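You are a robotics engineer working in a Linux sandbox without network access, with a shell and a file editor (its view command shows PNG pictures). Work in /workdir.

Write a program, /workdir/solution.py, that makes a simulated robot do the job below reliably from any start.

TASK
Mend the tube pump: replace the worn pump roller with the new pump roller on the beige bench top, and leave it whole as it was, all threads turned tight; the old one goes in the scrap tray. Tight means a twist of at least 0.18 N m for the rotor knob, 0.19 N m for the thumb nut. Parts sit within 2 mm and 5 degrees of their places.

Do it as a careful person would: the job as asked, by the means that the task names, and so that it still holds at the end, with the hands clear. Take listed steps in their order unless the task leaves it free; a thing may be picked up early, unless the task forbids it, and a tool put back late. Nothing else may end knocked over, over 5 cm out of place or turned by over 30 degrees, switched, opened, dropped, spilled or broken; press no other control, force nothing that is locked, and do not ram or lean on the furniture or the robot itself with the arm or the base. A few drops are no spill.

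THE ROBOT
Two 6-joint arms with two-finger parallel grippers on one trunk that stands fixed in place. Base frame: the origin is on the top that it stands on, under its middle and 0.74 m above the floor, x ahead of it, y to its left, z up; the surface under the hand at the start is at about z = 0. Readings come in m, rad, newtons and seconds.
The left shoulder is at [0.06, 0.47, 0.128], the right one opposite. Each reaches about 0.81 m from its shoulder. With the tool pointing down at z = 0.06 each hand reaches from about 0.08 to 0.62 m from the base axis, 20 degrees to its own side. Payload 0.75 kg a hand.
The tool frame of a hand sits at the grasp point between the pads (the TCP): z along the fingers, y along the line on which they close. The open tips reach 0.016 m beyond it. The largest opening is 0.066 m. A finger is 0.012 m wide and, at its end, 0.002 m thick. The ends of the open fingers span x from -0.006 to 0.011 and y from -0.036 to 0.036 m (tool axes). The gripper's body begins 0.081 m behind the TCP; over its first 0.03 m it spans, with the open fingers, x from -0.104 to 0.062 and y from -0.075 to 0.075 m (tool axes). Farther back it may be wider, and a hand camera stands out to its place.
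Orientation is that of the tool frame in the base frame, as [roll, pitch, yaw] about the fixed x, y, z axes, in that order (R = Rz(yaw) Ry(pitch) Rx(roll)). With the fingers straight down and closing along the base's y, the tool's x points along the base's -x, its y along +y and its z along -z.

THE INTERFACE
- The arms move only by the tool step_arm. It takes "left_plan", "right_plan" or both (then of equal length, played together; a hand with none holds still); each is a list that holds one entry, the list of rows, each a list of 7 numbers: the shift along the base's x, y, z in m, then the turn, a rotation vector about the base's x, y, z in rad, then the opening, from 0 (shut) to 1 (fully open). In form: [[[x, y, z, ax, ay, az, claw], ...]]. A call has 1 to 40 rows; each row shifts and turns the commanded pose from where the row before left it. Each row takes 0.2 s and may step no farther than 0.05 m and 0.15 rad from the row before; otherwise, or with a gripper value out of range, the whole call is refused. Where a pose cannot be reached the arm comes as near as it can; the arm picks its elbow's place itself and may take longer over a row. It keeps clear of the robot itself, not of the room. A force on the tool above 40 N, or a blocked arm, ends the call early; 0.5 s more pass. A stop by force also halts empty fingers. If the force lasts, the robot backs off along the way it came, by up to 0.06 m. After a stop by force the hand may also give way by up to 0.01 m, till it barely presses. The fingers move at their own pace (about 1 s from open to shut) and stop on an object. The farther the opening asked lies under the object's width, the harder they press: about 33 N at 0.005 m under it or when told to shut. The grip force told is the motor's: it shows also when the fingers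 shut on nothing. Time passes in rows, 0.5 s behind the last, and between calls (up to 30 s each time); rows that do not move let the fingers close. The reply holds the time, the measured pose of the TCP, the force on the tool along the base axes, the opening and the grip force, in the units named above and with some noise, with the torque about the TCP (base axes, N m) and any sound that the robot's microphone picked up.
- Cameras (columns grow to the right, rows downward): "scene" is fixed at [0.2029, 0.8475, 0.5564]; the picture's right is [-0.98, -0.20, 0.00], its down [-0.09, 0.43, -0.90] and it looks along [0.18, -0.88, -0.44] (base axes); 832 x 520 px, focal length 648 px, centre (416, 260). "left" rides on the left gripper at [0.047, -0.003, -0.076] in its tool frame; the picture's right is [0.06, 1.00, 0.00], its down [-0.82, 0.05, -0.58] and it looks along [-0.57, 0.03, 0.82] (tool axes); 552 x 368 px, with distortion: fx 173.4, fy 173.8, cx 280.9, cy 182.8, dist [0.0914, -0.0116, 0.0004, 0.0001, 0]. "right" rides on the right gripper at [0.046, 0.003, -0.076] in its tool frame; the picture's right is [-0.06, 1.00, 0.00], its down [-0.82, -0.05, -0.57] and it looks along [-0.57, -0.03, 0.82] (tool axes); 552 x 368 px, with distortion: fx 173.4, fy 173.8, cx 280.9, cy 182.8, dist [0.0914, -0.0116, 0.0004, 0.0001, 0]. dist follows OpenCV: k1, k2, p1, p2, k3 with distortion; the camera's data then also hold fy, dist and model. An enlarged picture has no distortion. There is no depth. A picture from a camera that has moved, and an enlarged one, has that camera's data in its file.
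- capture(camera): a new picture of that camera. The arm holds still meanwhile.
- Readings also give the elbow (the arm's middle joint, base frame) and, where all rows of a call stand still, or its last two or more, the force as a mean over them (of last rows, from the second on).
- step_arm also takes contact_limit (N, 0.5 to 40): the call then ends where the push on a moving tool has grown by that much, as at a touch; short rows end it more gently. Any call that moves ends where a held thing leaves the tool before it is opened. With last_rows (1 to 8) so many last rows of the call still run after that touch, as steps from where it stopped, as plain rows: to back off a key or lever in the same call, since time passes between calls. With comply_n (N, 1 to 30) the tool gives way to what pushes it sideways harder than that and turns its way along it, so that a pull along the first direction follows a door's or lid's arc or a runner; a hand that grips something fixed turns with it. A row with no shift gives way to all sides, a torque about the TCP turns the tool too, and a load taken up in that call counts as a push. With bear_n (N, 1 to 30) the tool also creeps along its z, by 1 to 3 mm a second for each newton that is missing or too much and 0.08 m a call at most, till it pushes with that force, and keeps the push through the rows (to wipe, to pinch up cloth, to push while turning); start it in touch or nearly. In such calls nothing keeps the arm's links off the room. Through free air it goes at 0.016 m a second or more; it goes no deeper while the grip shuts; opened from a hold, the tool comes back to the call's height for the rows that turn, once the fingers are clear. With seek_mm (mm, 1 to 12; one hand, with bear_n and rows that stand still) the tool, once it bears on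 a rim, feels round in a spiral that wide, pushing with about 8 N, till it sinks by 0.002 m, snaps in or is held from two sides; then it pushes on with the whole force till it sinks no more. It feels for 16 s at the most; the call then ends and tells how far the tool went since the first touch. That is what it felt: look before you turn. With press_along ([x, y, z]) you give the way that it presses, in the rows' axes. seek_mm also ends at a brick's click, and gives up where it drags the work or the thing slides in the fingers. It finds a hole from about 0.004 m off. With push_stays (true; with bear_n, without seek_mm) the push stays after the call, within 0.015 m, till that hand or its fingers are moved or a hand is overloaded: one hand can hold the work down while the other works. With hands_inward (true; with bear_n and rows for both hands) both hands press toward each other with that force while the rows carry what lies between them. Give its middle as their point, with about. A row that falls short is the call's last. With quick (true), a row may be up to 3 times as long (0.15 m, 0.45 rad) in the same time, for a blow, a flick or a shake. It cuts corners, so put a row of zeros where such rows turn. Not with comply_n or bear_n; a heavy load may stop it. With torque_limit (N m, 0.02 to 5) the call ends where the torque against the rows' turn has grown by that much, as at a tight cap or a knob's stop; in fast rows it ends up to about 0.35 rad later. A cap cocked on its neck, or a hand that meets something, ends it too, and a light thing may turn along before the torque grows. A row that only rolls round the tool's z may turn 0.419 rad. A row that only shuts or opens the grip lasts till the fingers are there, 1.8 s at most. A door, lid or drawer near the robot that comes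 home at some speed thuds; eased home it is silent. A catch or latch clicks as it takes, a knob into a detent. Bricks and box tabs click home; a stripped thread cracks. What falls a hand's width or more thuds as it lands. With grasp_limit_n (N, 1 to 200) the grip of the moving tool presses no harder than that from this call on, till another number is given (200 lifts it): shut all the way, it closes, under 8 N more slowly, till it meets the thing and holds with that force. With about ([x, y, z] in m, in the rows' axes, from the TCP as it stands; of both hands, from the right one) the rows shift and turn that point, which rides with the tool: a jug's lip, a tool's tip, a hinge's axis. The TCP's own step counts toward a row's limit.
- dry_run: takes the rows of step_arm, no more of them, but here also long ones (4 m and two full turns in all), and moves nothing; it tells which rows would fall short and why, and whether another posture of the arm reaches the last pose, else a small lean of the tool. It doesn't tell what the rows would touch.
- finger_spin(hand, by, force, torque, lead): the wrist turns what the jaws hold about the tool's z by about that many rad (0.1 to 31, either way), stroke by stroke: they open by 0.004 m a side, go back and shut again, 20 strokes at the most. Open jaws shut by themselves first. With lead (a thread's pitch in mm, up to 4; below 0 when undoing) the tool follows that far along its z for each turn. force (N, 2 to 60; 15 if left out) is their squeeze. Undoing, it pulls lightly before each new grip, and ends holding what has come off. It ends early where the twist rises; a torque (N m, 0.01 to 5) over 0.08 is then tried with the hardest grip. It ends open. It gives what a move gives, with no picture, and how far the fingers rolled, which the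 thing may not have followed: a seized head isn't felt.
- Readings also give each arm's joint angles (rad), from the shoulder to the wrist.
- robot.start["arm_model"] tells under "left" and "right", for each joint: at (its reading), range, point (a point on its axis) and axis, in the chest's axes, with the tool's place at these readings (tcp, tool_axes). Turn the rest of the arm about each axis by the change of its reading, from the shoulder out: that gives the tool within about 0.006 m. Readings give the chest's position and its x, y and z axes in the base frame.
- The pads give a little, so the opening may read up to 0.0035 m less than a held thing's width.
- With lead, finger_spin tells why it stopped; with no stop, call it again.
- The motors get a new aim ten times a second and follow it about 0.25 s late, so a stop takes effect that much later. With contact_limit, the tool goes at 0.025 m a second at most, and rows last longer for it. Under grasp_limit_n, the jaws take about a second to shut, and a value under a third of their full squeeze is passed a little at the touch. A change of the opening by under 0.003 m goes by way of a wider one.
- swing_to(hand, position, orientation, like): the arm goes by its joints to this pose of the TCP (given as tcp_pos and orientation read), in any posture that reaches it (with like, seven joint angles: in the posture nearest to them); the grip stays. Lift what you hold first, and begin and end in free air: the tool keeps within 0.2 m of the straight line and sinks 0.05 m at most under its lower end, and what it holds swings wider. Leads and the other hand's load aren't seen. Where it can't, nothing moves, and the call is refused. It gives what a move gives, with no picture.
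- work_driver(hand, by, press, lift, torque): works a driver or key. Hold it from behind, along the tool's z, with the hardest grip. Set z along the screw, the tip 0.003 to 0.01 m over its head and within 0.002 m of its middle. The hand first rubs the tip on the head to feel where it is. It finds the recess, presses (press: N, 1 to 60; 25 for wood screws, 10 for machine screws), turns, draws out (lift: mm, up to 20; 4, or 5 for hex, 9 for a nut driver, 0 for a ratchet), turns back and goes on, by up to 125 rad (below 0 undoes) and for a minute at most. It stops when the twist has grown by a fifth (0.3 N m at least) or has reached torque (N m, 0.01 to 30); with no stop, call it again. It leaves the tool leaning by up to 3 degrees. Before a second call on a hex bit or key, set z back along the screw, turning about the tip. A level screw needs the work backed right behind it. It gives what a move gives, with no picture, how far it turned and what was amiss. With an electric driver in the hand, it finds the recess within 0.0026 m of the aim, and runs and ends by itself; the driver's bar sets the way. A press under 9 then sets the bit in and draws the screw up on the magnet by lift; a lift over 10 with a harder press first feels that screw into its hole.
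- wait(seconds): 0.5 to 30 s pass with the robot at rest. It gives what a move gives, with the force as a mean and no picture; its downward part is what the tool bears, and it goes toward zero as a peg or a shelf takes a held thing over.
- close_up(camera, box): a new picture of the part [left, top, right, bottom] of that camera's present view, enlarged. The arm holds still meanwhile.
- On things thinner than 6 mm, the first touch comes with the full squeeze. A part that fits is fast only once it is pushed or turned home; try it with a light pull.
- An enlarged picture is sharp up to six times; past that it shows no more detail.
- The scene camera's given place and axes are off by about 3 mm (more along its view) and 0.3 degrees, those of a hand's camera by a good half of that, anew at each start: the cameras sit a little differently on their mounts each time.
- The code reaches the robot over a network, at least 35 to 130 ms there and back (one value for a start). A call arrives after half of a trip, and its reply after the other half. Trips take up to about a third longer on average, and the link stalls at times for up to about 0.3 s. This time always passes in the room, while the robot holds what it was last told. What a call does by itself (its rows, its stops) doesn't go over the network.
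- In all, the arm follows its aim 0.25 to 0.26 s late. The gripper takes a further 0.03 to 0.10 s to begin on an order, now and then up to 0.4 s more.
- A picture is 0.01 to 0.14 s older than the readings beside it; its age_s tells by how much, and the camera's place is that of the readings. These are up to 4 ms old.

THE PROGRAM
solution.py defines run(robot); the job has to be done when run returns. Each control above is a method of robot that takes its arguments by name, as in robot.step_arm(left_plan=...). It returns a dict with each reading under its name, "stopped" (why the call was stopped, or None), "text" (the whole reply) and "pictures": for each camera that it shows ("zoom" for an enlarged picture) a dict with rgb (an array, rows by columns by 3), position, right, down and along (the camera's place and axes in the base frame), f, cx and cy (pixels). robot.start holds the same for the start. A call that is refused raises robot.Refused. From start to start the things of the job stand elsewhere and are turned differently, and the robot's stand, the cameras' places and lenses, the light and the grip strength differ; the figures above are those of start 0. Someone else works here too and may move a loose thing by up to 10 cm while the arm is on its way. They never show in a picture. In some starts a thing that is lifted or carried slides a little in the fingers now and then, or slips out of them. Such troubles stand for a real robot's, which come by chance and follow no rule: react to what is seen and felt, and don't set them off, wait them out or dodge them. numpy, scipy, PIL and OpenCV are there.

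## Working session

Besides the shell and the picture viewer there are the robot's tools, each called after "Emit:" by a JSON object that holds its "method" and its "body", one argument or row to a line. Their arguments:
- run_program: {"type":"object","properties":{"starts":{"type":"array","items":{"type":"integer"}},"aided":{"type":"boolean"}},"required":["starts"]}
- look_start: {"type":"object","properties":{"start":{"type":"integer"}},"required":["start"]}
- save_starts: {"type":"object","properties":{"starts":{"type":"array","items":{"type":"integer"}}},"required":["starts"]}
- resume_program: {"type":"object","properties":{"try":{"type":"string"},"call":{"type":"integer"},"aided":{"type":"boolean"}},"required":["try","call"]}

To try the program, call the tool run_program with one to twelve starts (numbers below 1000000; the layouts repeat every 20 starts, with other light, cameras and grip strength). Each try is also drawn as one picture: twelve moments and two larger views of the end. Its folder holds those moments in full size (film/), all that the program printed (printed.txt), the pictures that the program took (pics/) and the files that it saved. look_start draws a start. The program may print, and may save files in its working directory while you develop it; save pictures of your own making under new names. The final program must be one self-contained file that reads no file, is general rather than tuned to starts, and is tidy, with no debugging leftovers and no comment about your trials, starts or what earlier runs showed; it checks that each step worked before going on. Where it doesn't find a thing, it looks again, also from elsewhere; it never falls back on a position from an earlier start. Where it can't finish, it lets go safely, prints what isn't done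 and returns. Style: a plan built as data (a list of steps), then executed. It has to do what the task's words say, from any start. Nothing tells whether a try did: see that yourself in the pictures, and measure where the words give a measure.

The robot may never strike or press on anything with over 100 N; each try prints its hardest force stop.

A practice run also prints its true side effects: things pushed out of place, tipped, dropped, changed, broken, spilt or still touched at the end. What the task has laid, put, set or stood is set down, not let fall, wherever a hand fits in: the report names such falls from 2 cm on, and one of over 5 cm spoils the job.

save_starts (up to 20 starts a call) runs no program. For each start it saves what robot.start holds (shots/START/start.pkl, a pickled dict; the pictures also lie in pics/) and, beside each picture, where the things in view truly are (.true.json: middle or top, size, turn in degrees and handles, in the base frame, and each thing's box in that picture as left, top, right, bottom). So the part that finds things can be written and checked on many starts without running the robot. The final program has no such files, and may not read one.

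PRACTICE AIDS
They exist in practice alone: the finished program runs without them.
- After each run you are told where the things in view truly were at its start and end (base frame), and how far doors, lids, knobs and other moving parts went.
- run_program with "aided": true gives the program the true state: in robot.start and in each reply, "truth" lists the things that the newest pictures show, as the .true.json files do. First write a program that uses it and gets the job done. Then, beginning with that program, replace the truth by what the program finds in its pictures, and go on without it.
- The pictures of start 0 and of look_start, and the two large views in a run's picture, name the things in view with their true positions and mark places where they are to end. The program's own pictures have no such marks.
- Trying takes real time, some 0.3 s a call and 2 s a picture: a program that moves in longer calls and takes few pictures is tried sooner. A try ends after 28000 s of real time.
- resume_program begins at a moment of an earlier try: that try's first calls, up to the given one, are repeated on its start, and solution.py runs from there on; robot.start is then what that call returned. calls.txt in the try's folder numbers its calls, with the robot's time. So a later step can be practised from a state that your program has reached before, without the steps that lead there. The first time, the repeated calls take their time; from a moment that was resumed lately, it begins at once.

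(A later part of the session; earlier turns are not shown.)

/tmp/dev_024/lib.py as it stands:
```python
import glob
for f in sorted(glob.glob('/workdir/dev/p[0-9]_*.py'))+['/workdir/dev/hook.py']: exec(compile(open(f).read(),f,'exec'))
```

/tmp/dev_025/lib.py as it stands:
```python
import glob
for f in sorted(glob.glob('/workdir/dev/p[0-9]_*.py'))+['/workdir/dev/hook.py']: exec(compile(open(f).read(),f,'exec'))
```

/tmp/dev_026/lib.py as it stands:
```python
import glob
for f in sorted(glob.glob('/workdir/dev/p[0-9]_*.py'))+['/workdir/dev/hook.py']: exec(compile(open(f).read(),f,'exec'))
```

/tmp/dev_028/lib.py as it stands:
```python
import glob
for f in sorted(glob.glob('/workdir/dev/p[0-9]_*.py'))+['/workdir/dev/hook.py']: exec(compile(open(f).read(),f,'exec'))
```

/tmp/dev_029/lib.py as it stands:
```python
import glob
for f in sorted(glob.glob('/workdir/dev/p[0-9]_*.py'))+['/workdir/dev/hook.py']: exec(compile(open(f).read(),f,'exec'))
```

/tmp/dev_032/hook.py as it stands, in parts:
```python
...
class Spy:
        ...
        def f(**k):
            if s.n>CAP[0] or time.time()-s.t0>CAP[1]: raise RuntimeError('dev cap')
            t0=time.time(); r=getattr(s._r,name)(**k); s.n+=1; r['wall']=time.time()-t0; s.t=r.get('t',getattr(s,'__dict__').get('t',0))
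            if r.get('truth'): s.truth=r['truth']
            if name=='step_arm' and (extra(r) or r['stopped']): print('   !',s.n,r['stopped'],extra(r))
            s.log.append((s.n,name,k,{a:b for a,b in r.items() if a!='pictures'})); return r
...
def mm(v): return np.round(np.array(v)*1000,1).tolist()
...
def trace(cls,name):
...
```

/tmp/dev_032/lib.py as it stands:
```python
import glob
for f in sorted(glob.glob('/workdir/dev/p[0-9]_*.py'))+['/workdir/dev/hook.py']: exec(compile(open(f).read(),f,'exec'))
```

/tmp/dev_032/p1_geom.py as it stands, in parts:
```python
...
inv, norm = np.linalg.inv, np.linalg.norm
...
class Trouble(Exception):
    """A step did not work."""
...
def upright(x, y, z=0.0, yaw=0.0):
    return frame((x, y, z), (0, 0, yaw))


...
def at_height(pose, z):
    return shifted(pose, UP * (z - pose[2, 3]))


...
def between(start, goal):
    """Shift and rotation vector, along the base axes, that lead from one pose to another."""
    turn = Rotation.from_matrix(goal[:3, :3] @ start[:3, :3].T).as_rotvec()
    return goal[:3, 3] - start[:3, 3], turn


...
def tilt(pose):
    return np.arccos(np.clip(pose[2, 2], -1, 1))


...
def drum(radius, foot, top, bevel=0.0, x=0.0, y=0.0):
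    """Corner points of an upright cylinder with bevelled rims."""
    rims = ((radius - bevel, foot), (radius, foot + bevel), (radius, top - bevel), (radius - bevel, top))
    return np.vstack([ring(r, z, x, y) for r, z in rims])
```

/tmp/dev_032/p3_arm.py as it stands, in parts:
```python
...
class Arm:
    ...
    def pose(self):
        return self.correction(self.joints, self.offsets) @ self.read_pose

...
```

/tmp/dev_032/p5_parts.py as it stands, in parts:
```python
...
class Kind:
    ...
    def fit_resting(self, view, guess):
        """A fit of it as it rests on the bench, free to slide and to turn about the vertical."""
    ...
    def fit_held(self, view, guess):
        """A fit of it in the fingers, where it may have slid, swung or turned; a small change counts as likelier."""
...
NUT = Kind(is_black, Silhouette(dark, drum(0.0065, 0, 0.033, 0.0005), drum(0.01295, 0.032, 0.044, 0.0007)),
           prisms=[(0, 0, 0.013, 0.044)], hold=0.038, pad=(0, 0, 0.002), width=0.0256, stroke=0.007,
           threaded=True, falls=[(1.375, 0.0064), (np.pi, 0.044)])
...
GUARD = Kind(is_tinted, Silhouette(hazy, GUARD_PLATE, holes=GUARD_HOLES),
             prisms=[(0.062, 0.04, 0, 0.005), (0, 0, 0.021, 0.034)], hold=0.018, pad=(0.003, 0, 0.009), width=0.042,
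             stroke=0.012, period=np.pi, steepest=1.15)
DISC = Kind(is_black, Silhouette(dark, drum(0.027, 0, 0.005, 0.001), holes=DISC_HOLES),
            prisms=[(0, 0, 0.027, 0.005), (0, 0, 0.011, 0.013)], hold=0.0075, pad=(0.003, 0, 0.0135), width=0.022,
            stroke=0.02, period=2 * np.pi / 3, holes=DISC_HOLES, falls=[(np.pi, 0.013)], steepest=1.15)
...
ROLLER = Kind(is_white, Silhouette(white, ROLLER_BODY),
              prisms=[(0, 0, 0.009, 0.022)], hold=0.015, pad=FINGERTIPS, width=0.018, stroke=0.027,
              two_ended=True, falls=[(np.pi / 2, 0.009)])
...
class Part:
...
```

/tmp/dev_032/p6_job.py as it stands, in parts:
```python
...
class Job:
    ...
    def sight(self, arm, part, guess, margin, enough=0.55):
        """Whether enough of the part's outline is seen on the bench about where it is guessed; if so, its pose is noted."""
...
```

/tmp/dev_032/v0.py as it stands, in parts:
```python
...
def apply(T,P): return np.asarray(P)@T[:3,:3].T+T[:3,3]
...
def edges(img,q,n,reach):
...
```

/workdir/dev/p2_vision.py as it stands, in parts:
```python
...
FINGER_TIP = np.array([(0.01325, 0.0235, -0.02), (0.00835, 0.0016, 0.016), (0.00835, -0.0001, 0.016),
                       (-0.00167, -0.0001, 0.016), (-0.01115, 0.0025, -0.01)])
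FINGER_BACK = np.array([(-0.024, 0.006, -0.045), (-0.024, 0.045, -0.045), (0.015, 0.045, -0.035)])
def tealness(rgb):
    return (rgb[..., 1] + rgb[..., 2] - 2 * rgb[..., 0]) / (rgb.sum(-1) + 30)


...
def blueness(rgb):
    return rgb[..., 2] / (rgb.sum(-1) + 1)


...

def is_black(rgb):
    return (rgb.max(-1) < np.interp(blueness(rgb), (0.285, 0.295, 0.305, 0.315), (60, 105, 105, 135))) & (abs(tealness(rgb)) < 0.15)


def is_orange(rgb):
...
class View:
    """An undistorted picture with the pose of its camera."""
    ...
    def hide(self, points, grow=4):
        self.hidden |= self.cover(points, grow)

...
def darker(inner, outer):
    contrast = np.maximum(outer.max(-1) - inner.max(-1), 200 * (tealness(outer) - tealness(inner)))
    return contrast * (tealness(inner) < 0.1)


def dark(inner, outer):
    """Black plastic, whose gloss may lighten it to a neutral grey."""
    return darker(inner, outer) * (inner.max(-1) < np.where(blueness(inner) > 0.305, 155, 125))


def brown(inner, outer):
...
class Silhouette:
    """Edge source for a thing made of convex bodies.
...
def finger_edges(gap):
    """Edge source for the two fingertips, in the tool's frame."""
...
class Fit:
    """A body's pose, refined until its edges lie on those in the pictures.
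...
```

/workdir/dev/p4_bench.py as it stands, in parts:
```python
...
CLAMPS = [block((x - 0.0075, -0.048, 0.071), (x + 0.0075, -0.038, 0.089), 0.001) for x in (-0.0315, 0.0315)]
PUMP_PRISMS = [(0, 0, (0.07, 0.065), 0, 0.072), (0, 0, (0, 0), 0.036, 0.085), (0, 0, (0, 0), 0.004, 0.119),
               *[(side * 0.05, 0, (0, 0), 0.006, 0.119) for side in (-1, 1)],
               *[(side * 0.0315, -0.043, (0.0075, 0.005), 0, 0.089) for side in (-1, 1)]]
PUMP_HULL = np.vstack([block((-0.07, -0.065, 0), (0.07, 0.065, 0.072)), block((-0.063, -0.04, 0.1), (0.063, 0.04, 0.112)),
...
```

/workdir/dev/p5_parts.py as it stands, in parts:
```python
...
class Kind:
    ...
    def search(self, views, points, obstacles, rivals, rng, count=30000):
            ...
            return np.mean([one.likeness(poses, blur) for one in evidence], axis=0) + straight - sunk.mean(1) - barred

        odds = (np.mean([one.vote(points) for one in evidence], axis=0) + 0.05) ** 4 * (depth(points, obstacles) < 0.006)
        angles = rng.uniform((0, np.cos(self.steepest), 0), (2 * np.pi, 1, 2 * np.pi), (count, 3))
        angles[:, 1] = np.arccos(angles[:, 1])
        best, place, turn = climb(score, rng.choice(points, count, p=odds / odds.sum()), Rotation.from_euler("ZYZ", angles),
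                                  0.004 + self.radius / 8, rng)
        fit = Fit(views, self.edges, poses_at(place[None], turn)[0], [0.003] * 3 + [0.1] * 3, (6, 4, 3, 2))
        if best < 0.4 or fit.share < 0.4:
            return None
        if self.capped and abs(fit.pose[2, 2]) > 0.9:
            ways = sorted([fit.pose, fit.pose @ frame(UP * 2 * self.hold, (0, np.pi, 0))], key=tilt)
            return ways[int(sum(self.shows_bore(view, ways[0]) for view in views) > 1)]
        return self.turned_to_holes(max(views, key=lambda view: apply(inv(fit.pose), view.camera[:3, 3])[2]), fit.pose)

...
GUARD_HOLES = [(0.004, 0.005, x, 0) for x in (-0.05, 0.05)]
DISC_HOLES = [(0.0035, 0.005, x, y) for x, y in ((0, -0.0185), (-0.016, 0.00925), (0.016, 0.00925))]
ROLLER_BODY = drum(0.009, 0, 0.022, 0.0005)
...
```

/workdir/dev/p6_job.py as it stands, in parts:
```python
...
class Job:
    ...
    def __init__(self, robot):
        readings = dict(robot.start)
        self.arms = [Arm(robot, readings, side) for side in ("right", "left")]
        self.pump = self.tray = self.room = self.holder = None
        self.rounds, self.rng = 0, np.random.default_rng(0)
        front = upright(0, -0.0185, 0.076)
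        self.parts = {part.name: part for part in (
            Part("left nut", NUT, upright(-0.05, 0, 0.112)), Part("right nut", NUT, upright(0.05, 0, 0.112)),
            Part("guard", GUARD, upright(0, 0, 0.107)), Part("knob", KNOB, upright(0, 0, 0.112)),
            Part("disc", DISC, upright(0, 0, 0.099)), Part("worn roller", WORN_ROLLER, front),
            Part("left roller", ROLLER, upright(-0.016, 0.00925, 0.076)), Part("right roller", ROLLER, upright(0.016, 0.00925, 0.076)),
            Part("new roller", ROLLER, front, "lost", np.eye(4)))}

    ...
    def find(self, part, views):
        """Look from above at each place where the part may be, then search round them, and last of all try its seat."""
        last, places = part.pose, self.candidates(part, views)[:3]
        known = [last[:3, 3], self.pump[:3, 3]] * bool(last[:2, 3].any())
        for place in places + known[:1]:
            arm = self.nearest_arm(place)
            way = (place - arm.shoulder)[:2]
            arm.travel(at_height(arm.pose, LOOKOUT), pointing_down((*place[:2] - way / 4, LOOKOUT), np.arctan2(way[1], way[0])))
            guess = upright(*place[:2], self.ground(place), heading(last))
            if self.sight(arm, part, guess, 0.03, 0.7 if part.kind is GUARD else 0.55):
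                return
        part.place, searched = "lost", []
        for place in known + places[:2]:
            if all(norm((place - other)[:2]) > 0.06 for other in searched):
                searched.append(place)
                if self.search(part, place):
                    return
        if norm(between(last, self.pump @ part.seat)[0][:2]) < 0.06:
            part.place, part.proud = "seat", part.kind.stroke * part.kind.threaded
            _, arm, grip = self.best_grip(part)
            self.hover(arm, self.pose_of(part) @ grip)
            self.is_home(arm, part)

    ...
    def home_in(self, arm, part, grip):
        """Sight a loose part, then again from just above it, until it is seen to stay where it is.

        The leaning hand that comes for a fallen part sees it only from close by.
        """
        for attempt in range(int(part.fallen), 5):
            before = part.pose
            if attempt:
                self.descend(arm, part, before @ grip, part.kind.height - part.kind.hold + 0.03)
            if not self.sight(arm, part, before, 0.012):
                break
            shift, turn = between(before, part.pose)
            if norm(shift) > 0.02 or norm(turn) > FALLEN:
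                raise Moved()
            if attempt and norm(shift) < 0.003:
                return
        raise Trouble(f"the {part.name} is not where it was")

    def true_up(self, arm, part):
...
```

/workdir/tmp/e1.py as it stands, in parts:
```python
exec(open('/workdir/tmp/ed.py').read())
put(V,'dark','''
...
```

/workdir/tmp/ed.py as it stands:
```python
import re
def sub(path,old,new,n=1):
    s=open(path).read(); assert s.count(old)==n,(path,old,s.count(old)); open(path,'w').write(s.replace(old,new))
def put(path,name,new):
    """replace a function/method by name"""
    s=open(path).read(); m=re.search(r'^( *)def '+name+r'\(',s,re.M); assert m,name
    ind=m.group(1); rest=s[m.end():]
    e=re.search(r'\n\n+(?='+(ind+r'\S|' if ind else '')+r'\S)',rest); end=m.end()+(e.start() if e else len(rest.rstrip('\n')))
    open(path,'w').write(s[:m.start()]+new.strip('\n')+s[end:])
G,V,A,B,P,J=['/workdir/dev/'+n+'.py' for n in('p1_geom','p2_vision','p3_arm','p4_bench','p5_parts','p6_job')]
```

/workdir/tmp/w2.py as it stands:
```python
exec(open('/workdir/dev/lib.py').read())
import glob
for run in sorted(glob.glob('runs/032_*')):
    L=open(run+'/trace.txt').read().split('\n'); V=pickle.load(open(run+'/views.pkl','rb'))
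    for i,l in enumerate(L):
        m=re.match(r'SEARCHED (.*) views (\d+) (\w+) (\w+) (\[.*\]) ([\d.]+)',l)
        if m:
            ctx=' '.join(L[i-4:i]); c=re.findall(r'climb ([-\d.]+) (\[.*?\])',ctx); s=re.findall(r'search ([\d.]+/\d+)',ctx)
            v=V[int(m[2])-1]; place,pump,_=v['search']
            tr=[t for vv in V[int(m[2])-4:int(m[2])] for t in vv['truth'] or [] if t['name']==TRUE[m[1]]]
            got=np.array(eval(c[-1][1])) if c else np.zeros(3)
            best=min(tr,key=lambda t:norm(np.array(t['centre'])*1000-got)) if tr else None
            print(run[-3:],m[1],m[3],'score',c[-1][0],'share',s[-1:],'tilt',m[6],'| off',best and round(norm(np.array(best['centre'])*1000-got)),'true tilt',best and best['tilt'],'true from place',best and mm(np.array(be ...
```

View /workdir/tmp/a.png

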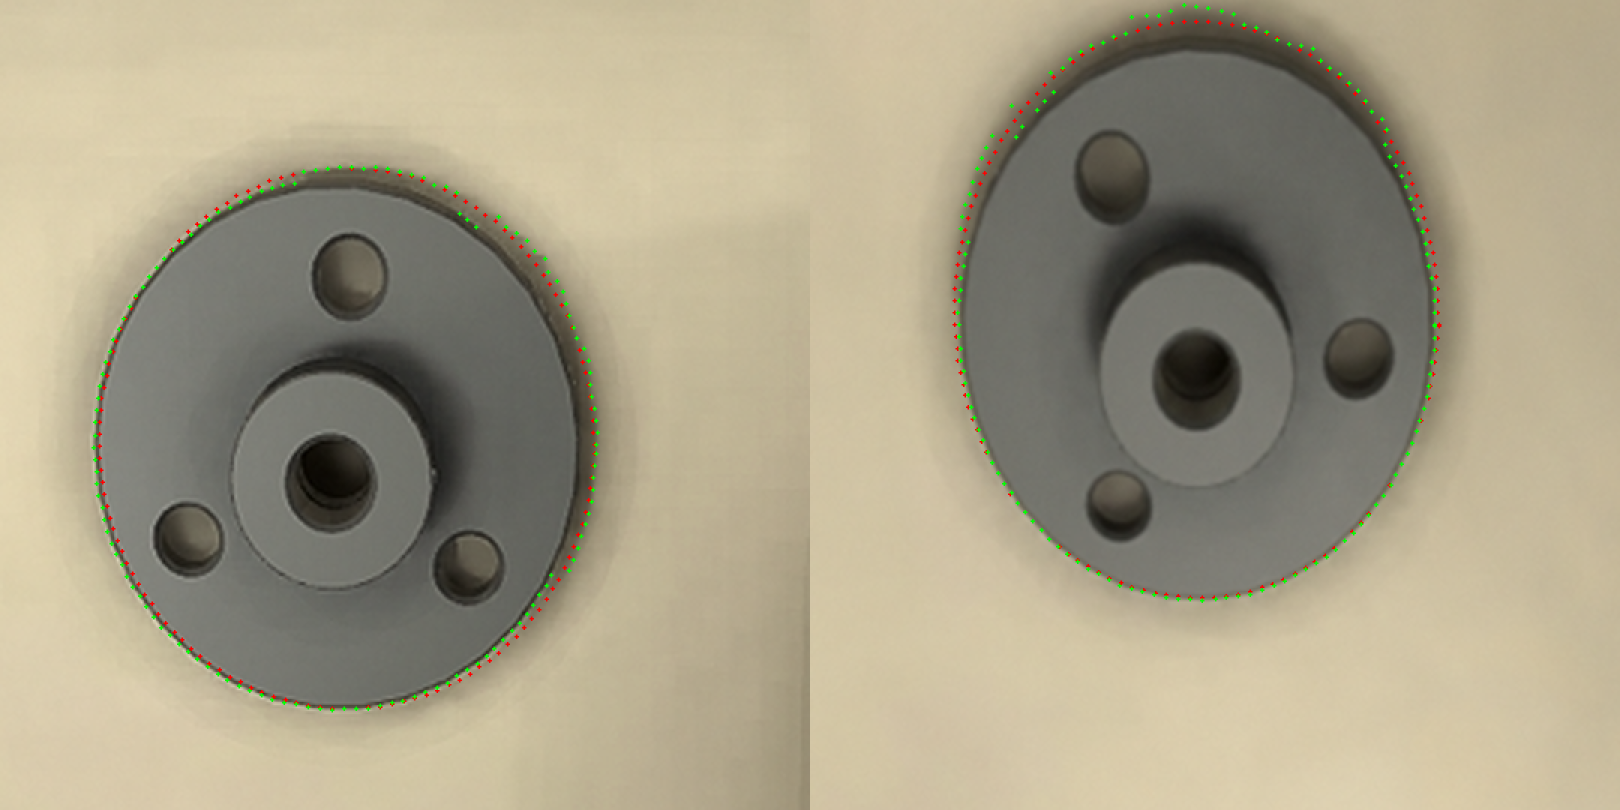

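```bash
cd /workdir; cat > tmp/y2.py <<'E'
exec(open('/workdir/dev/lib.py').read())
import glob,collections
S=collections.defaultdict(list)
for run in sorted(glob.glob('runs/032_*')+glob.glob('runs/026_*')+glob.glob('runs/029_*')):
    L=open(run+'/trace.txt').read().split('\n'); V=pickle.load(open(run+'/views.pkl','rb'))
    for i,l in enumerate(L):
        m=re.match(r'\[.*\] sight\(\w+ (.*)\) True',l); f=re.match(r' +v(\d+) fit_resting ([\d.]+)/(\d+)',L[i-1])
        if m and f:
            v=V[int(f[1])]; who,g,res=v['fits'][0]
            if tilt(res)<.2: S[m[1].split()[-1]].append((run,int(f[1]),float(f[2]),res[2,3],v['camera'][2,3],res))
for k,r in S.items():
    for near in (True,False):
        a=np.array([x[2:4] for x in r if (x[4]<.26)==near])
        if len(a): print(k,'near' if near else 'far',len(a),'share',np.percentile(a[:,0],[0,5,25,50]).round(2),'z',mm(np.percentile(a[:,1],[0,5,25,50,75,95,100])))
pickle.dump(S,open('tmp/S.pkl','wb'))
E
python3 tmp/y2.py
```

```text
roller near 113 share [0.   0.34 1.   1.  ] z [-2.0, -0.9, -0.3, 0.1, 0.4, 1.0, 1.8]
roller far 98 share [0.06 0.16 0.87 0.9 ] z [-0.3, -0.3, -0.2, -0.1, 0.0, 0.2, 0.2]
nut near 148 share [0.01 0.17 0.28 0.87] z [-1.4, -0.5, -0.1, 0.2, 0.5, 1.3, 3.3]
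nut far 206 share [0.19 0.24 0.94 1.  ] z [-0.7, -0.4, -0.1, 0.0, 0.1, 0.3, 0.4]
guard near 74 share [0.   0.89 0.94 0.95] z [-2.4, -1.4, -0.7, -0.3, 0.1, 0.4, 0.6]
guard far 76 share [0.12 0.94 1.   1.  ] z [-1.1, -0.8, -0.2, 0.5, 0.9, 1.1, 1.2]
knob near 89 share [0.15 0.17 0.51 0.56] z [-2.0, -0.8, -0.2, 0.1, 0.4, 1.6, 2.6]
knob far 60 share [0.42 0.65 0.98 1.  ] z [-0.3, -0.3, -0.1, -0.1, 0.1, 0.2, 0.2]
disc near 96 share [0.62 0.76 0.98 0.99] z [-6.0, -0.9, -0.4, -0.0, 0.6, 2.3, 5.9]
disc far 45 share [0.51 0.56 1.   1.  ] z [-0.3, -0.0, 0.3, 1.1, 2.0, 2.1, 2.1]
```

```bash
cd /workdir; cat > tmp/y3.py <<'E'
exec(open('/workdir/dev/lib.py').read())
import glob,collections
S=pickle.load(open('tmp/S.pkl','rb'))
cache={}
def lv(run,i):
    if run not in cache:
        cache[run]=(pickle.load(open(run+'/views.pkl','rb')),sorted(glob.glob(run+'/pics/*_zoom.png'),key=lambda f:int(os.path.basename(f).split('_')[0])))
    d,f=cache[run][0][i],cache[run][1][i]
    v=View(dict(rgb=cv2.imread(f)[...,::-1],f=d['f'],cx=d['centre'][0]+.5,cy=d['centre'][1]+.5),d['camera'],d['gains']); v.tool=d['tool']
    for side in (-1,1): v.hide(apply(v.tool,(np.vstack([FINGER_TIP,FINGER_BACK])+(0,d['gap']/2,0))*(1,side,1)))
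    return v
def mk(a,b): return lambda i,o: darker(i,o)*(i.max(-1)<np.where(blueness(i)>.305,a,b))
def chroma(i,o): return np.maximum(mk(155,70)(i,o), 700*(blueness(i)-blueness(o))*(blueness(i)>.305)*(i.max(-1)<155))
rules={'old':mk(125,125),'new':mk(155,125),'b90':mk(155,90),'b70':mk(155,70),'chroma':chroma}
for name,K in (('disc',DISC),('nut',NUT)):
    R=collections.defaultdict(list)
    for run,i,sh,z,cz,res in S[name]:
        if sh<.45: continue
        v=lv(run,i)
        for rn,r in rules.items():
            K.edges.rule=r; f=K.fit_resting(v,at_height(res,0)); R[rn,cz<.26].append((f.share,f.pose[2,3]))
    for k,a in R.items():
        a=np.array(a); print(name,k,len(a),'share',np.percentile(a[:,0],[0,2,5,25,50]).round(2),'z',mm(np.percentile(a[:,1],[0,5,25,50,75,95,100])))
E
python3 tmp/y3.py
```

```text
disc ('old', np.True_) 96 share [0.   0.   0.   0.97 1.  ] z [-1.1, -0.8, 0.0, 0.4, 1.3, 7.8, 8.1]
disc ('new', np.True_) 96 share [0.   0.   0.   0.97 1.  ] z [-1.1, -0.8, 0.0, 0.4, 1.3, 7.8, 8.1]
disc ('b90', np.True_) 96 share [0.   0.   0.   0.97 1.  ] z [-1.1, -0.8, -0.0, 0.4, 1.3, 7.8, 8.1]
disc ('b70', np.True_) 96 share [0.   0.   0.   0.95 0.99] z [-1.1, -0.8, -0.0, 0.4, 1.3, 7.8, 8.1]
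disc ('chroma', np.True_) 96 share [0.   0.   0.   0.95 0.99] z [-2.8, -0.9, -0.2, 0.3, 1.3, 7.8, 8.1]
disc ('old', np.False_) 45 share [0.   0.   0.   0.59 0.79] z [-0.3, -0.0, 0.2, 1.1, 1.9, 2.1, 2.1]
disc ('new', np.False_) 45 share [0.   0.   0.   0.59 0.79] z [-0.3, -0.0, 0.2, 1.1, 1.9, 2.1, 2.1]
disc ('b90', np.False_) 45 share [0.   0.   0.   0.59 0.8 ] z [-0.3, -0.0, 0.2, 1.1, 1.9, 2.1, 2.1]
disc ('b70', np.False_) 45 share [0.   0.   0.   0.6  0.84] z [-0.3, -0.0, 0.3, 1.1, 2.0, 2.1, 2.1]
disc ('chroma', np.False_) 45 share [0.   0.   0.   0.66 0.79] z [-0.3, -0.0, 0.5, 0.8, 1.7, 2.0, 2.1]
nut ('old', np.True_) 108 share [0.   0.   0.   0.86 0.88] z [-1.1, -0.4, -0.1, 0.1, 0.5, 1.1, 1.8]
nut ('new', np.True_) 108 share [0.   0.   0.   0.86 0.88] z [-1.1, -0.4, -0.1, 0.1, 0.5, 1.1, 1.8]
nut ('b90', np.True_) 108 share [0.   0.   0.   0.84 0.87] z [-1.0, -0.5, -0.1, 0.1, 0.5, 1.1, 1.9]
nut ('b70', np.True_) 108 share [0.   0.   0.   0.7  0.79] z [-0.8, -0.4, -0.1, 0.1, 0.5, 1.1, 1.8]
nut ('chroma', np.True_) 108 share [0.   0.   0.   0.7  0.79] z [-0.8, -0.4, -0.1, 0.1, 0.5, 1.1, 1.8]
nut ('old', np.False_) 167 share [0.   0.28 0.93 1.   1.  ] z [-0.6, -0.3, -0.1, 0.0, 0.1, 0.2, 0.3]
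nut ('new', np.False_) 167 share [0.   0.28 0.93 1.   1.  ] z [-0.6, -0.3, -0.1, 0.0, 0.1, 0.2, 0.3]
nut ('b90', np.False_) 167 share [0.   0.21 0.7  1.   1.  ] z [-0.6, -0.3, -0.1, 0.0, 0.1, 0.2, 0.5]
nut ('b70', np.False_) 167 share [0.   0.2  0.65 0.92 0.98] z [-0.5, -0.3, -0.1, 0.0, 0.1, 0.2, 0.3]
nut ('chroma', np.False_) 167 share [0.   0.2  0.65 0.92 0.98] z [-0.5, -0.3, -0.1, 0.0, 0.1, 0.2, 0.3]
```

```bash
cd /workdir; sed -i '/^def mk/,$d' tmp/y3.py; cat >> tmp/y3.py <<'E'
ims=[]
for run,i,sh,z,cz,res in S['disc']:
    v=lv(run,i); f=DISC.fit_resting(v,at_height(res,0))
    if f.share<.8 or abs(f.pose[2,3])>.0025:
        print(run[5:],i,'far' if cz>.26 else 'near',sh,mm(z),'->',round(f.share,2),f.count,mm(f.pose[2,3]))
E
python3 tmp/y3.py
```

```text
026_start100 75 near 0.96 -0.0 -> 0.0 8 0.0
026_start103 78 near 0.99 2.6 -> 0.99 150 2.5
029_start240 105 far 0.58 -0.1 -> 0.0 9 -0.0
029_start240 120 near 0.99 5.9 -> 0.0 139 7.7
029_start240 121 near 0.99 0.5 -> 0.0 149 8.1
029_start244 141 far 0.59 1.8 -> 0.58 53 1.8
029_start244 143 near 0.74 -0.2 -> 0.21 28 0.1
029_start244 144 near 0.99 0.8 -> 0.0 152 7.8
029_start244 161 far 0.62 2.0 -> 0.65 60 2.1
029_start244 163 near 0.77 0.6 -> 0.0 107 7.2
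029_start244 164 near 0.99 1.0 -> 0.0 149 8.0
029_start244 181 far 0.6 1.7 -> 0.59 54 1.8
029_start244 183 near 0.78 1.0 -> 0.23 31 0.2
029_start244 184 near 0.97 1.1 -> 0.0 148 8.0
029_start244 201 far 0.58 1.9 -> 0.59 53 1.9
029_start244 203 near 0.71 0.8 -> 0.45 61 1.0
029_start244 204 near 0.96 0.8 -> 0.0 149 7.8
032_start261 108 far 0.52 0.0 -> 0.0 6 -0.0
032_start261 213 far 0.51 0.1 -> 0.0 5 -0.0
032_start261 241 far 0.55 -0.0 -> 0.0 5 -0.0
032_start264 153 near 0.62 2.6 -> 0.61 85 2.8
032_start267 77 far 1.0 0.3 -> 0.47 42 0.2
032_start267 97 far 1.0 0.4 -> 0.45 40 0.2
032_start267 124 far 1.0 0.3 -> 0.44 39 0.2
032_start267 151 far 1.0 0.3 -> 0.45 40 0.2
032_start267 178 far 1.0 0.3 -> 0.44 40 0.2
032_start268 77 far 1.0 2.1 -> 0.77 70 2.0
032_start268 97 far 1.0 2.0 -> 0.7 63 2.0
032_start268 124 far 0.99 2.1 -> 0.74 67 2.1
032_start268 151 far 1.0 2.1 -> 0.73 66 2.0
032_start268 196 far 1.0 2.1 -> 0.77 70 2.0
032_start268 223 far 1.0 2.1 -> 0.74 67 2.0
032_start268 241 far 1.0 2.1 -> 0.77 69 2.0
032_start268 259 far 1.0 2.0 -> 0.74 67 2.0
032_start268 277 far 1.0 2.1 -> 0.79 72 2.1
032_start269 127 near 0.66 3.7 -> 0.46 64 4.1
032_start269 129 near 0.67 3.0 -> 0.59 81 3.7
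032_start277 172 far 0.95 1.0 -> 0.53 48 1.0
032_start277 197 near 0.99 -0.8 -> 0.0 163 8.0
```

```bash
cd /workdir; sed -i '/^ims=/,$d' tmp/y3.py; cat >> tmp/y3.py <<'E'
def mk(a,b): return lambda i,o: darker(i,o)*(i.max(-1)<np.where(blueness(i)>.305,a,b))
def chroma(i,o): return np.maximum(mk(155,70)(i,o), 700*(blueness(i)-blueness(o))*(blueness(i)>.305)*(i.max(-1)<155))
def chroma2(i,o): return 1000*(blueness(i)-blueness(o))*(blueness(i)>.30)*(i.max(-1)<155)
rules={'old':mk(125,125),'new':mk(155,125),'b90':mk(155,90),'b70':mk(155,70),'chroma':chroma,'c2':chroma2}
for run,i in (('032_start264',153),('032_start269',109),('032_start269',127),('032_start269',129),('026_start103',78),('026_start104',78)):
    run='runs/'+run; v=lv(run,i); res=cache[run][0][i]['fits'][0][2]; out=[]
    for rn,r in rules.items():
        DISC.edges.rule=r; f=DISC.fit_resting(v,at_height(res,0)); out.append(f'{rn} {f.share:.2f} {mm(f.pose[:3,3])}')
    top=replace(DISC,edges=Silhouette(chroma2,drum(.0264,.0048,.005))); f=top.fit_resting(v,at_height(res,0)); out.append(f'top {f.share:.2f} {mm(f.pose[:3,3])}')
    print(run,i,*out,sep='\n   ')
E
python3 tmp/y3.py
```

```text
runs/032_start264
   153
   old 0.59 [206.1, 158.3, 2.8]
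   new 0.61 [206.1, 158.4, 2.8]
   b90 0.93 [206.4, 159.7, 0.2]
   b70 0.93 [206.4, 159.7, 0.2]
   chroma 0.81 [206.9, 161.3, -2.8]
   c2 0.87 [206.9, 161.4, -2.8]
   top 0.87 [206.4, 159.7, 0.9]
runs/032_start269
   109
   old 0.49 [398.3, 170.0, 4.2]
   new 0.51 [398.3, 170.0, 4.3]
   b90 0.93 [397.2, 171.4, 0.7]
   b70 0.92 [397.2, 171.4, 0.7]
   chroma 0.83 [396.7, 172.0, -1.2]
   c2 0.93 [396.1, 172.0, -2.0]
   top 0.94 [397.4, 171.5, 2.1]
runs/032_start269
   127
   old 0.46 [398.5, 170.6, 4.1]
   new 0.46 [398.5, 170.6, 4.1]
   b90 1.00 [397.3, 171.7, 0.5]
   b70 1.00 [397.3, 171.7, 0.6]
   chroma 0.94 [397.1, 171.9, -0.7]
   c2 0.98 [396.6, 172.0, -1.6]
   top 0.92 [397.6, 171.8, 2.0]
runs/032_start269
   129
   old 0.59 [398.6, 171.0, 3.7]
   new 0.59 [398.6, 171.0, 3.7]
   b90 0.96 [397.5, 171.7, 0.6]
   b70 0.96 [397.5, 171.7, 0.6]
   chroma 0.83 [397.4, 171.9, 0.1]
   c2 0.92 [396.6, 172.2, -1.9]
   top 0.95 [397.8, 171.9, 1.9]
runs/026_start103
   78
   old 0.99 [81.2, 168.9, 2.5]
   new 0.99 [81.2, 168.9, 2.5]
   b90 0.99 [81.2, 168.9, 2.5]
   b70 0.99 [81.2, 168.9, 2.5]
   chroma 0.99 [81.2, 168.9, 2.5]
   c2 0.95 [81.1, 168.7, 2.4]
   top 0.91 [81.5, 169.9, 4.4]
runs/026_start104
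   78
   old 1.00 [101.2, -199.5, -0.0]
   new 1.00 [101.2, -199.5, -0.0]
   b90 1.00 [101.2, -199.5, -0.0]
   b70 1.00 [101.2, -199.5, -0.0]
   chroma 1.00 [101.2, -199.5, -0.0]
   c2 0.85 [102.2, -199.3, -1.5]
   top 0.85 [101.0, -199.6, 0.7]
```

```bash
cd /workdir; sed -i '/^def mk/,$d' tmp/y3.py; cat >> tmp/y3.py <<'E'
def mk(a,b,t=.305): return lambda i,o: darker(i,o)*(i.max(-1)<np.where(blueness(i)>t,a,b))
rules={'old':mk(125,125),'b100':mk(155,100),'b90':mk(155,90),'b90/.295':mk(155,90,.295),'b90/.29':mk(145,90,.29),'b80/.29':mk(145,80,.29)}
for run,i in (('032_start264',153),('032_start269',109),('032_start269',127),('032_start269',129)):
    run='runs/'+run; v=lv(run,i); res=cache[run][0][i]['fits'][0][2]; out=[]
    for rn,r in rules.items():
        DISC.edges.rule=r; f=DISC.fit_resting(v,at_height(res,0)); out.append(f'{rn} {f.share:.2f} {mm(f.pose[2,3])}')
    print(run,i,*out,sep=' | ')
for name,K in (('disc',DISC),('nut',NUT)):
    R=collections.defaultdict(list)
    for run,i,sh,z,cz,res in S[name]:
        v=lv(run,i); K.edges.rule=rules['old']
        if K.fit_resting(v,at_height(res,0)).share<.8: continue
        for rn,r in rules.items():
            K.edges.rule=r; f=K.fit_resting(v,at_height(res,0)); R[rn,cz<.26].append((f.share,f.pose[2,3]))
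    for k,a in R.items():
        a=np.array(a); print(name,k,len(a),'share',np.percentile(a[:,0],[0,2,5,25,50]).round(2),'z',mm(np.percentile(a[:,1],[0,5,25,50,75,95,100])))
E
python3 tmp/y3.py
```

```text
runs/032_start264 | 153 | old 0.59 2.8 | b100 0.93 0.2 | b90 0.93 0.2 | b90/.295 0.93 0.2 | b90/.29 0.93 0.2 | b80/.29 0.93 0.2
runs/032_start269 | 109 | old 0.49 4.2 | b100 0.93 0.7 | b90 0.93 0.7 | b90/.295 0.93 0.7 | b90/.29 0.93 0.7 | b80/.29 0.94 0.7
runs/032_start269 | 127 | old 0.46 4.1 | b100 0.99 0.6 | b90 1.00 0.5 | b90/.295 1.00 0.5 | b90/.29 1.00 0.5 | b80/.29 0.99 0.6
runs/032_start269 | 129 | old 0.59 3.7 | b100 0.97 0.6 | b90 0.96 0.6 | b90/.295 0.96 0.6 | b90/.29 0.96 0.6 | b80/.29 0.96 0.6
disc ('old', np.True_) 81 share [0.9  0.94 0.95 0.98 1.  ] z [-1.1, -0.9, -0.3, 0.3, 0.9, 1.9, 2.5]
disc ('b100', np.True_) 81 share [0.9  0.94 0.96 0.99 1.  ] z [-1.1, -0.9, -0.3, 0.3, 0.9, 1.9, 2.5]
disc ('b90', np.True_) 81 share [0.9  0.93 0.95 0.99 1.  ] z [-1.1, -0.9, -0.3, 0.3, 0.9, 1.9, 2.5]
disc ('b90/.295', np.True_) 81 share [0.9  0.93 0.95 0.99 1.  ] z [-1.1, -0.9, -0.3, 0.3, 0.9, 1.9, 2.5]
disc ('b90/.29', np.True_) 81 share [0.9  0.93 0.95 0.99 1.  ] z [-1.1, -0.9, -0.3, 0.3, 0.9, 1.9, 2.5]
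disc ('b80/.29', np.True_) 81 share [0.89 0.94 0.95 0.99 1.  ] z [-1.1, -0.9, -0.3, 0.3, 0.9, 1.9, 2.5]
disc ('old', np.False_) 22 share [1. 1. 1. 1. 1.] z [-0.3, 0.1, 0.5, 0.9, 1.2, 1.8, 1.9]
disc ('b100', np.False_) 22 share [1. 1. 1. 1. 1.] z [-0.3, 0.1, 0.5, 0.9, 1.2, 1.8, 1.9]
disc ('b90', np.False_) 22 share [1. 1. 1. 1. 1.] z [-0.3, 0.1, 0.5, 0.9, 1.2, 1.8, 1.9]
disc ('b90/.295', np.False_) 22 share [1. 1. 1. 1. 1.] z [-0.3, 0.1, 0.5, 0.9, 1.2, 1.8, 1.9]
disc ('b90/.29', np.False_) 22 share [1. 1. 1. 1. 1.] z [-0.3, 0.1, 0.5, 0.9, 1.2, 1.8, 1.9]
disc ('b80/.29', np.False_) 22 share [1. 1. 1. 1. 1.] z [-0.3, 0.1, 0.5, 0.9, 1.2, 1.8, 1.9]
nut ('old', np.True_) 120 share [0.82 0.82 0.83 0.86 0.88] z [-1.1, -0.4, -0.1, 0.2, 0.6, 1.1, 1.3]
nut ('b100', np.True_) 120 share [0.63 0.82 0.83 0.86 0.88] z [-1.1, -0.4, -0.1, 0.2, 0.6, 1.1, 1.3]
nut ('b90', np.True_) 120 share [0.63 0.67 0.72 0.85 0.87] z [-1.0, -0.5, -0.1, 0.2, 0.6, 1.1, 1.3]
nut ('b90/.295', np.True_) 120 share [0.63 0.67 0.72 0.85 0.87] z [-1.0, -0.5, -0.1, 0.2, 0.6, 1.1, 1.3]
nut ('b90/.29', np.True_) 120 share [0.64 0.7  0.74 0.86 0.88] z [-1.0, -0.4, -0.1, 0.2, 0.6, 1.1, 1.3]
nut ('b80/.29', np.True_) 120 share [0.64 0.67 0.73 0.84 0.86] z [-1.0, -0.4, -0.1, 0.2, 0.6, 1.1, 1.3]
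nut ('old', np.False_) 163 share [0.89 0.92 0.94 1.   1.  ] z [-0.6, -0.3, -0.1, 0.0, 0.1, 0.2, 0.3]
nut ('b100', np.False_) 163 share [0.69 0.85 0.92 1.   1.  ] z [-0.6, -0.3, -0.1, 0.0, 0.1, 0.2, 0.3]
nut ('b90', np.False_) 163 share [0.64 0.69 0.75 1.   1.  ] z [-0.6, -0.3, -0.1, 0.0, 0.1, 0.2, 0.5]
nut ('b90/.295', np.False_) 163 share [0.64 0.71 0.75 1.   1.  ] z [-0.6, -0.3, -0.1, 0.0, 0.1, 0.2, 0.4]
nut ('b90/.29', np.False_) 163 share [0.69 0.75 0.77 1.   1.  ] z [-0.7, -0.3, -0.1, 0.0, 0.1, 0.2, 0.3]
nut ('b80/.29', np.False_) 163 share [0.66 0.7  0.72 1.   1.  ] z [-0.7, -0.3, -0.1, 0.0, 0.1, 0.2, 0.3]
```

```bash
cd /workdir; sed -i '/^def mk/,$d' tmp/y3.py; cat >> tmp/y3.py <<'E'
def mk(a,b,t=.305): return lambda i,o: darker(i,o)*(i.max(-1)<np.where(blueness(i)>t,a,b))
rules={'old':mk(125,125),'b100':mk(155,100),'140':mk(140,100)}
R=collections.defaultdict(list)
for run in sorted(glob.glob('runs/026_*')):
    K=None; seen=set()
    for l in open(run+'/trace.txt'):
        if l.startswith('====='): K=DISC if 'disc' in l else NUT if 'nut' in l else None
        m=re.match(r' +v(\d+) (fit_held|is_home|calibrate_mount) ([\d.]+)',l)
        if m and m[1]+m[2] not in seen and (K or m[2]=='calibrate_mount'):
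            seen.add(m[1]+m[2]); v=lv(run,int(m[1])); d=cache[run][0][int(m[1])]
            g=[f for f in d['fits'] if f[0]==m[2]][0][1]; out=[]
            for rn,r in rules.items():
                if m[2]=='calibrate_mount':
                    dark=r; f=Fit([v],finger_edges(d['gap']),g,[0.004]*3+[0]*3,(30,20,10,5,3),40)
                else:
                    K.edges.rule=r; f=K.fit_held(v,g) if m[2]=='fit_held' else Fit([v],K.edges,g,[0.002,0.002,0.004,0.01,0.01,0],(8,5,3,2))
                out.append(f)
            R[m[2],K is DISC].append([f.share for f in out]+[norm(between(out[0].pose,f.pose)[0])*1000 for f in out[1:]])
for k,a in R.items():
    a=np.array(a); print(k,len(a)); print(np.percentile(a,[0,5,50,95,100],axis=0).round(2))
E
time python3 tmp/y3.py
```

```text
('calibrate_mount', False) 25
[[0.82 0.82 0.82 0.   0.  ]
 [0.86 0.86 0.86 0.   0.  ]
 [0.93 0.93 0.93 0.   0.  ]
 [0.95 0.95 0.95 0.   0.  ]
 [0.96 0.96 0.96 0.   0.  ]]
('fit_held', False) 124
[[0.66 0.66 0.66 0.   0.  ]
 [0.78 0.78 0.78 0.   0.  ]
 [0.87 0.87 0.87 0.   0.  ]
 [0.93 0.93 0.93 0.02 0.02]
 [0.95 0.95 0.95 0.09 0.06]]
('fit_held', True) 65
[[0.64 0.64 0.64 0.   0.  ]
 [0.69 0.69 0.69 0.   0.  ]
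 [0.82 0.82 0.82 0.   0.  ]
 [0.97 0.97 0.97 0.67 0.67]
 [1.   1.   1.   1.28 1.28]]
('is_home', True) 13
[[0.48 0.46 0.46 0.   0.  ]
 [0.49 0.49 0.49 0.   0.  ]
 [0.56 0.56 0.56 0.02 0.02]
 [0.62 0.62 0.62 0.11 0.11]
 [0.63 0.63 0.63 0.13 0.13]]
('is_home', False) 48
[[0.76 0.76 0.76 0.   0.  ]
 [0.82 0.82 0.82 0.   0.  ]
 [0.96 0.96 0.96 0.   0.  ]
 [1.   1.   1.   0.01 0.01]
 [1.   1.   1.   0.07 0.07]]
real	2m33.881s
user	2m33.327s
sys	0m0.342s
```

```bash
cd /workdir; cat > tmp/e2.py <<'E'
exec(open('/workdir/tmp/ed.py').read())
put(V,'dark','''
def dark(inner, outer):
    """Black plastic, whose gloss is a neutral grey, whereas a shadow on the bench is brownish."""
    return darker(inner, outer) * (inner.max(-1) < np.where(blueness(inner) > 0.305, 145, 100))
''')
put(V,'is_black','''
def is_black(rgb):
    return (rgb.max(-1) < np.interp(blueness(rgb), (0.288, 0.292, 0.32), (60, 105, 130))) & (abs(tealness(rgb)) < 0.15)
''')
sub(J,'''                return
        raise Trouble(f"the {part.name} is not where it was")''','''                return
        arm.dead_ends.append(part.pose @ grip)
        raise Trouble(f"the {part.name} is not where it was")''')
sub(J,"self.sight(arm, part, guess, 0.03, 0.7 if part.kind is GUARD else 0.55)","self.sight(arm, part, guess, 0.03, 0.7)")
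sub(P,"if best < 0.4 or fit.share < 0.4:","if best < 0.5 or fit.share < (0.43 if self.holes else 0.58):")
sub(B,'''               *[(side * 0.05, 0, (0, 0), 0.006, 0.119) for side in (-1, 1)],
''','''               *[(x, y, (0, 0), 0.003, 0.104) for x, y in PINS],
               *[(side * 0.05, 0, (0, 0), 0.006, 0.119) for side in (-1, 1)],
''')
sub(B,"PUMP_PRISMS = [","PINS = [(0, -0.0185), (-0.016, 0.00925), (0.016, 0.00925)]\nPUMP_PRISMS = [")
sub(P,"for x, y in ((0, -0.0185), (-0.016, 0.00925), (0.016, 0.00925))]","for x, y in PINS]")
sub(J,"front = upright(0, -0.0185, 0.076)","front, left, right = (upright(x, y, 0.076) for x, y in PINS)")
sub(J,'Part("left roller", ROLLER, upright(-0.016, 0.00925, 0.076)), Part("right roller", ROLLER, upright(0.016, 0.00925, 0.076)),','Part("left roller", ROLLER, left), Part("right roller", ROLLER, right),')
E
python3 tmp/e2.py; python3 tmp/w2.py; grep -h "best_grip(\(worn\|new\|disc\)" runs/026_start10[0-3]/trace.txt | cut -c1-110 | head -20
```

```text
261 disc False score 0.29 share ['0.42/63'] tilt 0.0 | off 13 true tilt 180 true from place [12.5, -131.9, 11.0]
261 disc True score 0.41 share ['0.73/94'] tilt 64.0 | off 217 true tilt 180 true from place [-40.9, -192.8, 11.0]
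261 disc False score 0.34 share ['0.30/60'] tilt 0.0 | off 21 true tilt 180 true from place [-2.1, -0.6, 6.9]
261 disc False score 0.33 share ['0.41/93'] tilt 0.0 | off 245 true tilt 180 true from place [-40.9, -192.7, 11.0]
261 disc False score 0.35 share ['0.41/62'] tilt 0.0 | off 5 true tilt 180 true from place [83.8, -76.9, 6.5]
261 worn roller True score 0.63 share ['0.70/82'] tilt 92.2 | off 8 true tilt 90 true from place [12.7, 20.9, 85.0]
261 disc False score 0.36 share ['0.30/58'] tilt 0.0 | off 21 true tilt 180 true from place [-2.1, -0.6, 6.9]
261 disc False score 0.34 share ['0.28/37'] tilt 0.0 | off 234 true tilt 180 true from place [-40.9, -192.7, 11.0]
261 disc False score 0.32 share ['0.37/73'] tilt 0.0 | off 15 true tilt 180 true from place [70.0, -103.1, 6.5]
261 worn roller True score 0.65 share ['0.70/81'] tilt 87.8 | off 1 true tilt 89 true from place [-5.2, 3.3, 0.3]
261 worn roller True score 0.64 share ['0.67/77'] tilt 86.5 | off 3 true tilt 89 true from place [-5.9, 0.3, -1.9]
261 worn roller True score 0.64 share ['0.71/82'] tilt 87.6 | off 4 true tilt 89 true from place [-4.0, 3.1, -1.5]
262 knob False score 0.22 share ['0.00/0'] tilt 0.0 | off 645 true tilt 90 true from place [-160.8, 450.7, 14.0]
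262 knob False score 0.16 share ['0.43/46'] tilt 0.0 | off 725 true tilt 90 true from place [-231.2, 578.3, -4.0]
262 knob False score 0.22 share ['0.00/0'] tilt 0.0 | off 803 true tilt 90 true from place [-284.5, 666.9, -4.0]
262 knob False score 0.24 share ['0.33/13'] tilt 0.2 | off 627 true tilt 90 true from place [-130.2, 443.3, -98.1]
262 knob False score 0.15 share ['0.19/18'] tilt 0.2 | off 571 true tilt 90 true from place [-225.9, 583.1, -4.0]
262 knob False score 0.22 share ['0.00/0'] tilt 0.2 | off 893 true tilt 90 true from place [-272.6, 677.6, -4.0]
262 knob False score 0.23 share ['0.45/5'] tilt 0.2 | off 533 true tilt 90 true from place [-130.6, 443.1, -97.8]
262 knob False score 0.22 share ['0.00/0'] tilt 0.2 | off 818 true tilt 90 true from place [-269.8, 680.6, -4.0]
262 knob False score 0.14 share ['0.32/32'] tilt 0.2 | off 727 true tilt 90 true from place [-215.2, 591.7, -4.0]
263 guard True score 0.6 share ['0.82/439'] tilt 49.9 | off 6 true tilt 49 true from place [-2.8, -15.9, 105.0]
263 knob True score 0.98 share ['0.99/149'] tilt 0.0 | off 8 true tilt 0 true from place [19.3, -18.7, 128.0]
263 disc True score 0.57 share ['0.50/181'] tilt 18.6 | off 7 true tilt 20 true from place [19.0, 2.1, 98.0]
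264 disc True score 0.75 share ['0.83/210'] tilt 16.4 | off 8 true tilt 18 true from place [72.8, 58.1, 73.0]
265 new roller True score 0.59 share ['0.51/55'] tilt 67.1 | off 63 true tilt 0 true from place [22.4, 7.7, 11.0]
265 knob True score 0.85 share ['0.72/92'] tilt 4.8 | off 3 true tilt 48 true from place [30.8, 1.8, 83.0]
267 worn roller True score 0.56 share ['0.80/82'] tilt 0.8 | off 10 true tilt 180 true from place [-2.3, 30.4, 87.0]
267 worn roller True score 0.57 share ['0.83/86'] tilt 1.4 | off 11 true tilt 180 true from place [7.9, 2.9, 10.5]
267 worn roller True score 0.57 share ['0.83/86'] tilt 1.4 | off 10 true tilt 180 true from place [7.2, 2.7, 10.4]
267 worn roller True score 0.57 share ['0.85/88'] tilt 178.7 | off 5 true tilt 180 true from place [8.5, 2.8, 10.2]
268 worn roller True score 0.75 share ['0.79/96'] tilt 90.2 | off 8 true tilt 90 true from place [-36.3, 14.9, 81.0]
268 worn roller True score 0.74 share ['0.79/93'] tilt 87.0 | off 8 true tilt 90 true from place [-8.2, 8.4, 0.8]
268 worn roller True score 0.75 share ['0.78/91'] tilt 90.2 | off 8 true tilt 90 true from place [-8.3, 8.1, 1.0]
269 new roller True score 0.63 share ['0.74/77'] tilt 0.4 | off 8 true tilt 0 true from place [-19.2, 32.3, 83.0]
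272 guard True score 0.67 share ['0.81/571'] tilt 16.5 | off 3 true tilt 16 true from place [-4.5, -22.4, 144.0]
274 new roller True score 0.59 share ['0.55/57'] tilt 103.9 | off 490 true tilt 0 true from place [-70.6, 494.0, 78.0]
277 guard True score 0.43 share ['0.56/204'] tilt 56.2 | off 65 true tilt 52 true from place [149.2, -2.4, 42.0]
277 guard True score 0.61 share ['0.66/332'] tilt 53.5 | off 6 true tilt 52 true from place [45.9, 14.9, -41.2]
277 guard True score 0.55 share ['0.61/273'] tilt 26.4 | off 5 true tilt 21 true from place [-33.7, -12.6, 33.0]
277 knob True score 1.0 share ['0.99/138'] tilt 1.7 | off 6 true tilt 0 true from place [25.4, -15.9, 99.0]
[284-284 t417] best_grip(disc) 0.2249 left [2.1, 2.1, 21.0] tilt [0.0, 0.0] yaw -135.0
[310-310 t446] best_grip(worn roller) 1.6275 right [0.0, -0.1, 27.4] tilt [-3.7, 13.7] yaw -75.0
[310-310 t446] best_grip(worn roller) 1.6275 right [0.0, -0.1, 27.4] tilt [-3.7, 13.7] yaw -75.0
[338-338 t484] best_grip(new roller) 1.4245 right [-0.0, -0.0, 27.4] tilt [10.0, 10.0] yaw -135.0
[338-338 t484] best_grip(new roller) 1.4245 right [-0.0, -0.0, 27.4] tilt [10.0, 10.0] yaw -135.0
[382-382 t525] best_grip(disc) 0.2996 left [2.1, 2.1, 21.0] tilt [0.0, 0.0] yaw -135.0
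[382-382 t525] best_grip(disc) 0.2996 left [2.1, 2.1, 21.0] tilt [0.0, 0.0] yaw -135.0
[435-435 t622] best_grip(disc) 0.5089 left [2.1, 2.1, 21.0] tilt [0.0, 0.0] yaw -135.0
[435-435 t622] best_grip(disc) 0.5089 left [2.1, 2.1, 21.0] tilt [0.0, 0.0] yaw -135.0
[292-292 t449] best_grip(disc) 0.4792 left [-0.4, 0.0, 21.3] tilt [14.2, 0.0] yaw 180.0
[319-319 t484] best_grip(worn roller) 0.9345 right [0.0, 3.0, 27.0] tilt [0.0, 0.0] yaw -90.0
[319-319 t484] best_grip(worn roller) 0.9345 right [0.0, 3.0, 27.0] tilt [0.0, 0.0] yaw -90.0
[348-348 t524] best_grip(new roller) 0.9641 left [0.0, -3.0, 27.0] tilt [0.0, 0.0] yaw 90.0
[348-348 t524] best_grip(new roller) 0.9641 left [0.0, -3.0, 27.0] tilt [0.0, 0.0] yaw 90.0
[393-393 t576] best_grip(disc) 0.7746 left [-0.4, 0.0, 21.3] tilt [14.2, 0.0] yaw 180.0
[393-393 t576] best_grip(disc) 0.7746 left [-0.4, 0.0, 21.3] tilt [14.2, 0.0] yaw 180.0
[273-273 t430] best_grip(disc) 0.2114 left [0.0, 3.0, 21.0] tilt [0.0, 0.0] yaw -90.0
[300-300 t464] best_grip(worn roller) 0.4949 right [0.0, 3.0, 27.0] tilt [0.0, 0.0] yaw -90.0
[300-300 t464] best_grip(worn roller) 0.4949 right [0.0, 3.0, 27.0] tilt [0.0, 0.0] yaw -90.0
[329-329 t506] best_grip(new roller) 0.5435 left [1.5, -2.6, 27.0] tilt [0.0, 0.0] yaw 120.0
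```

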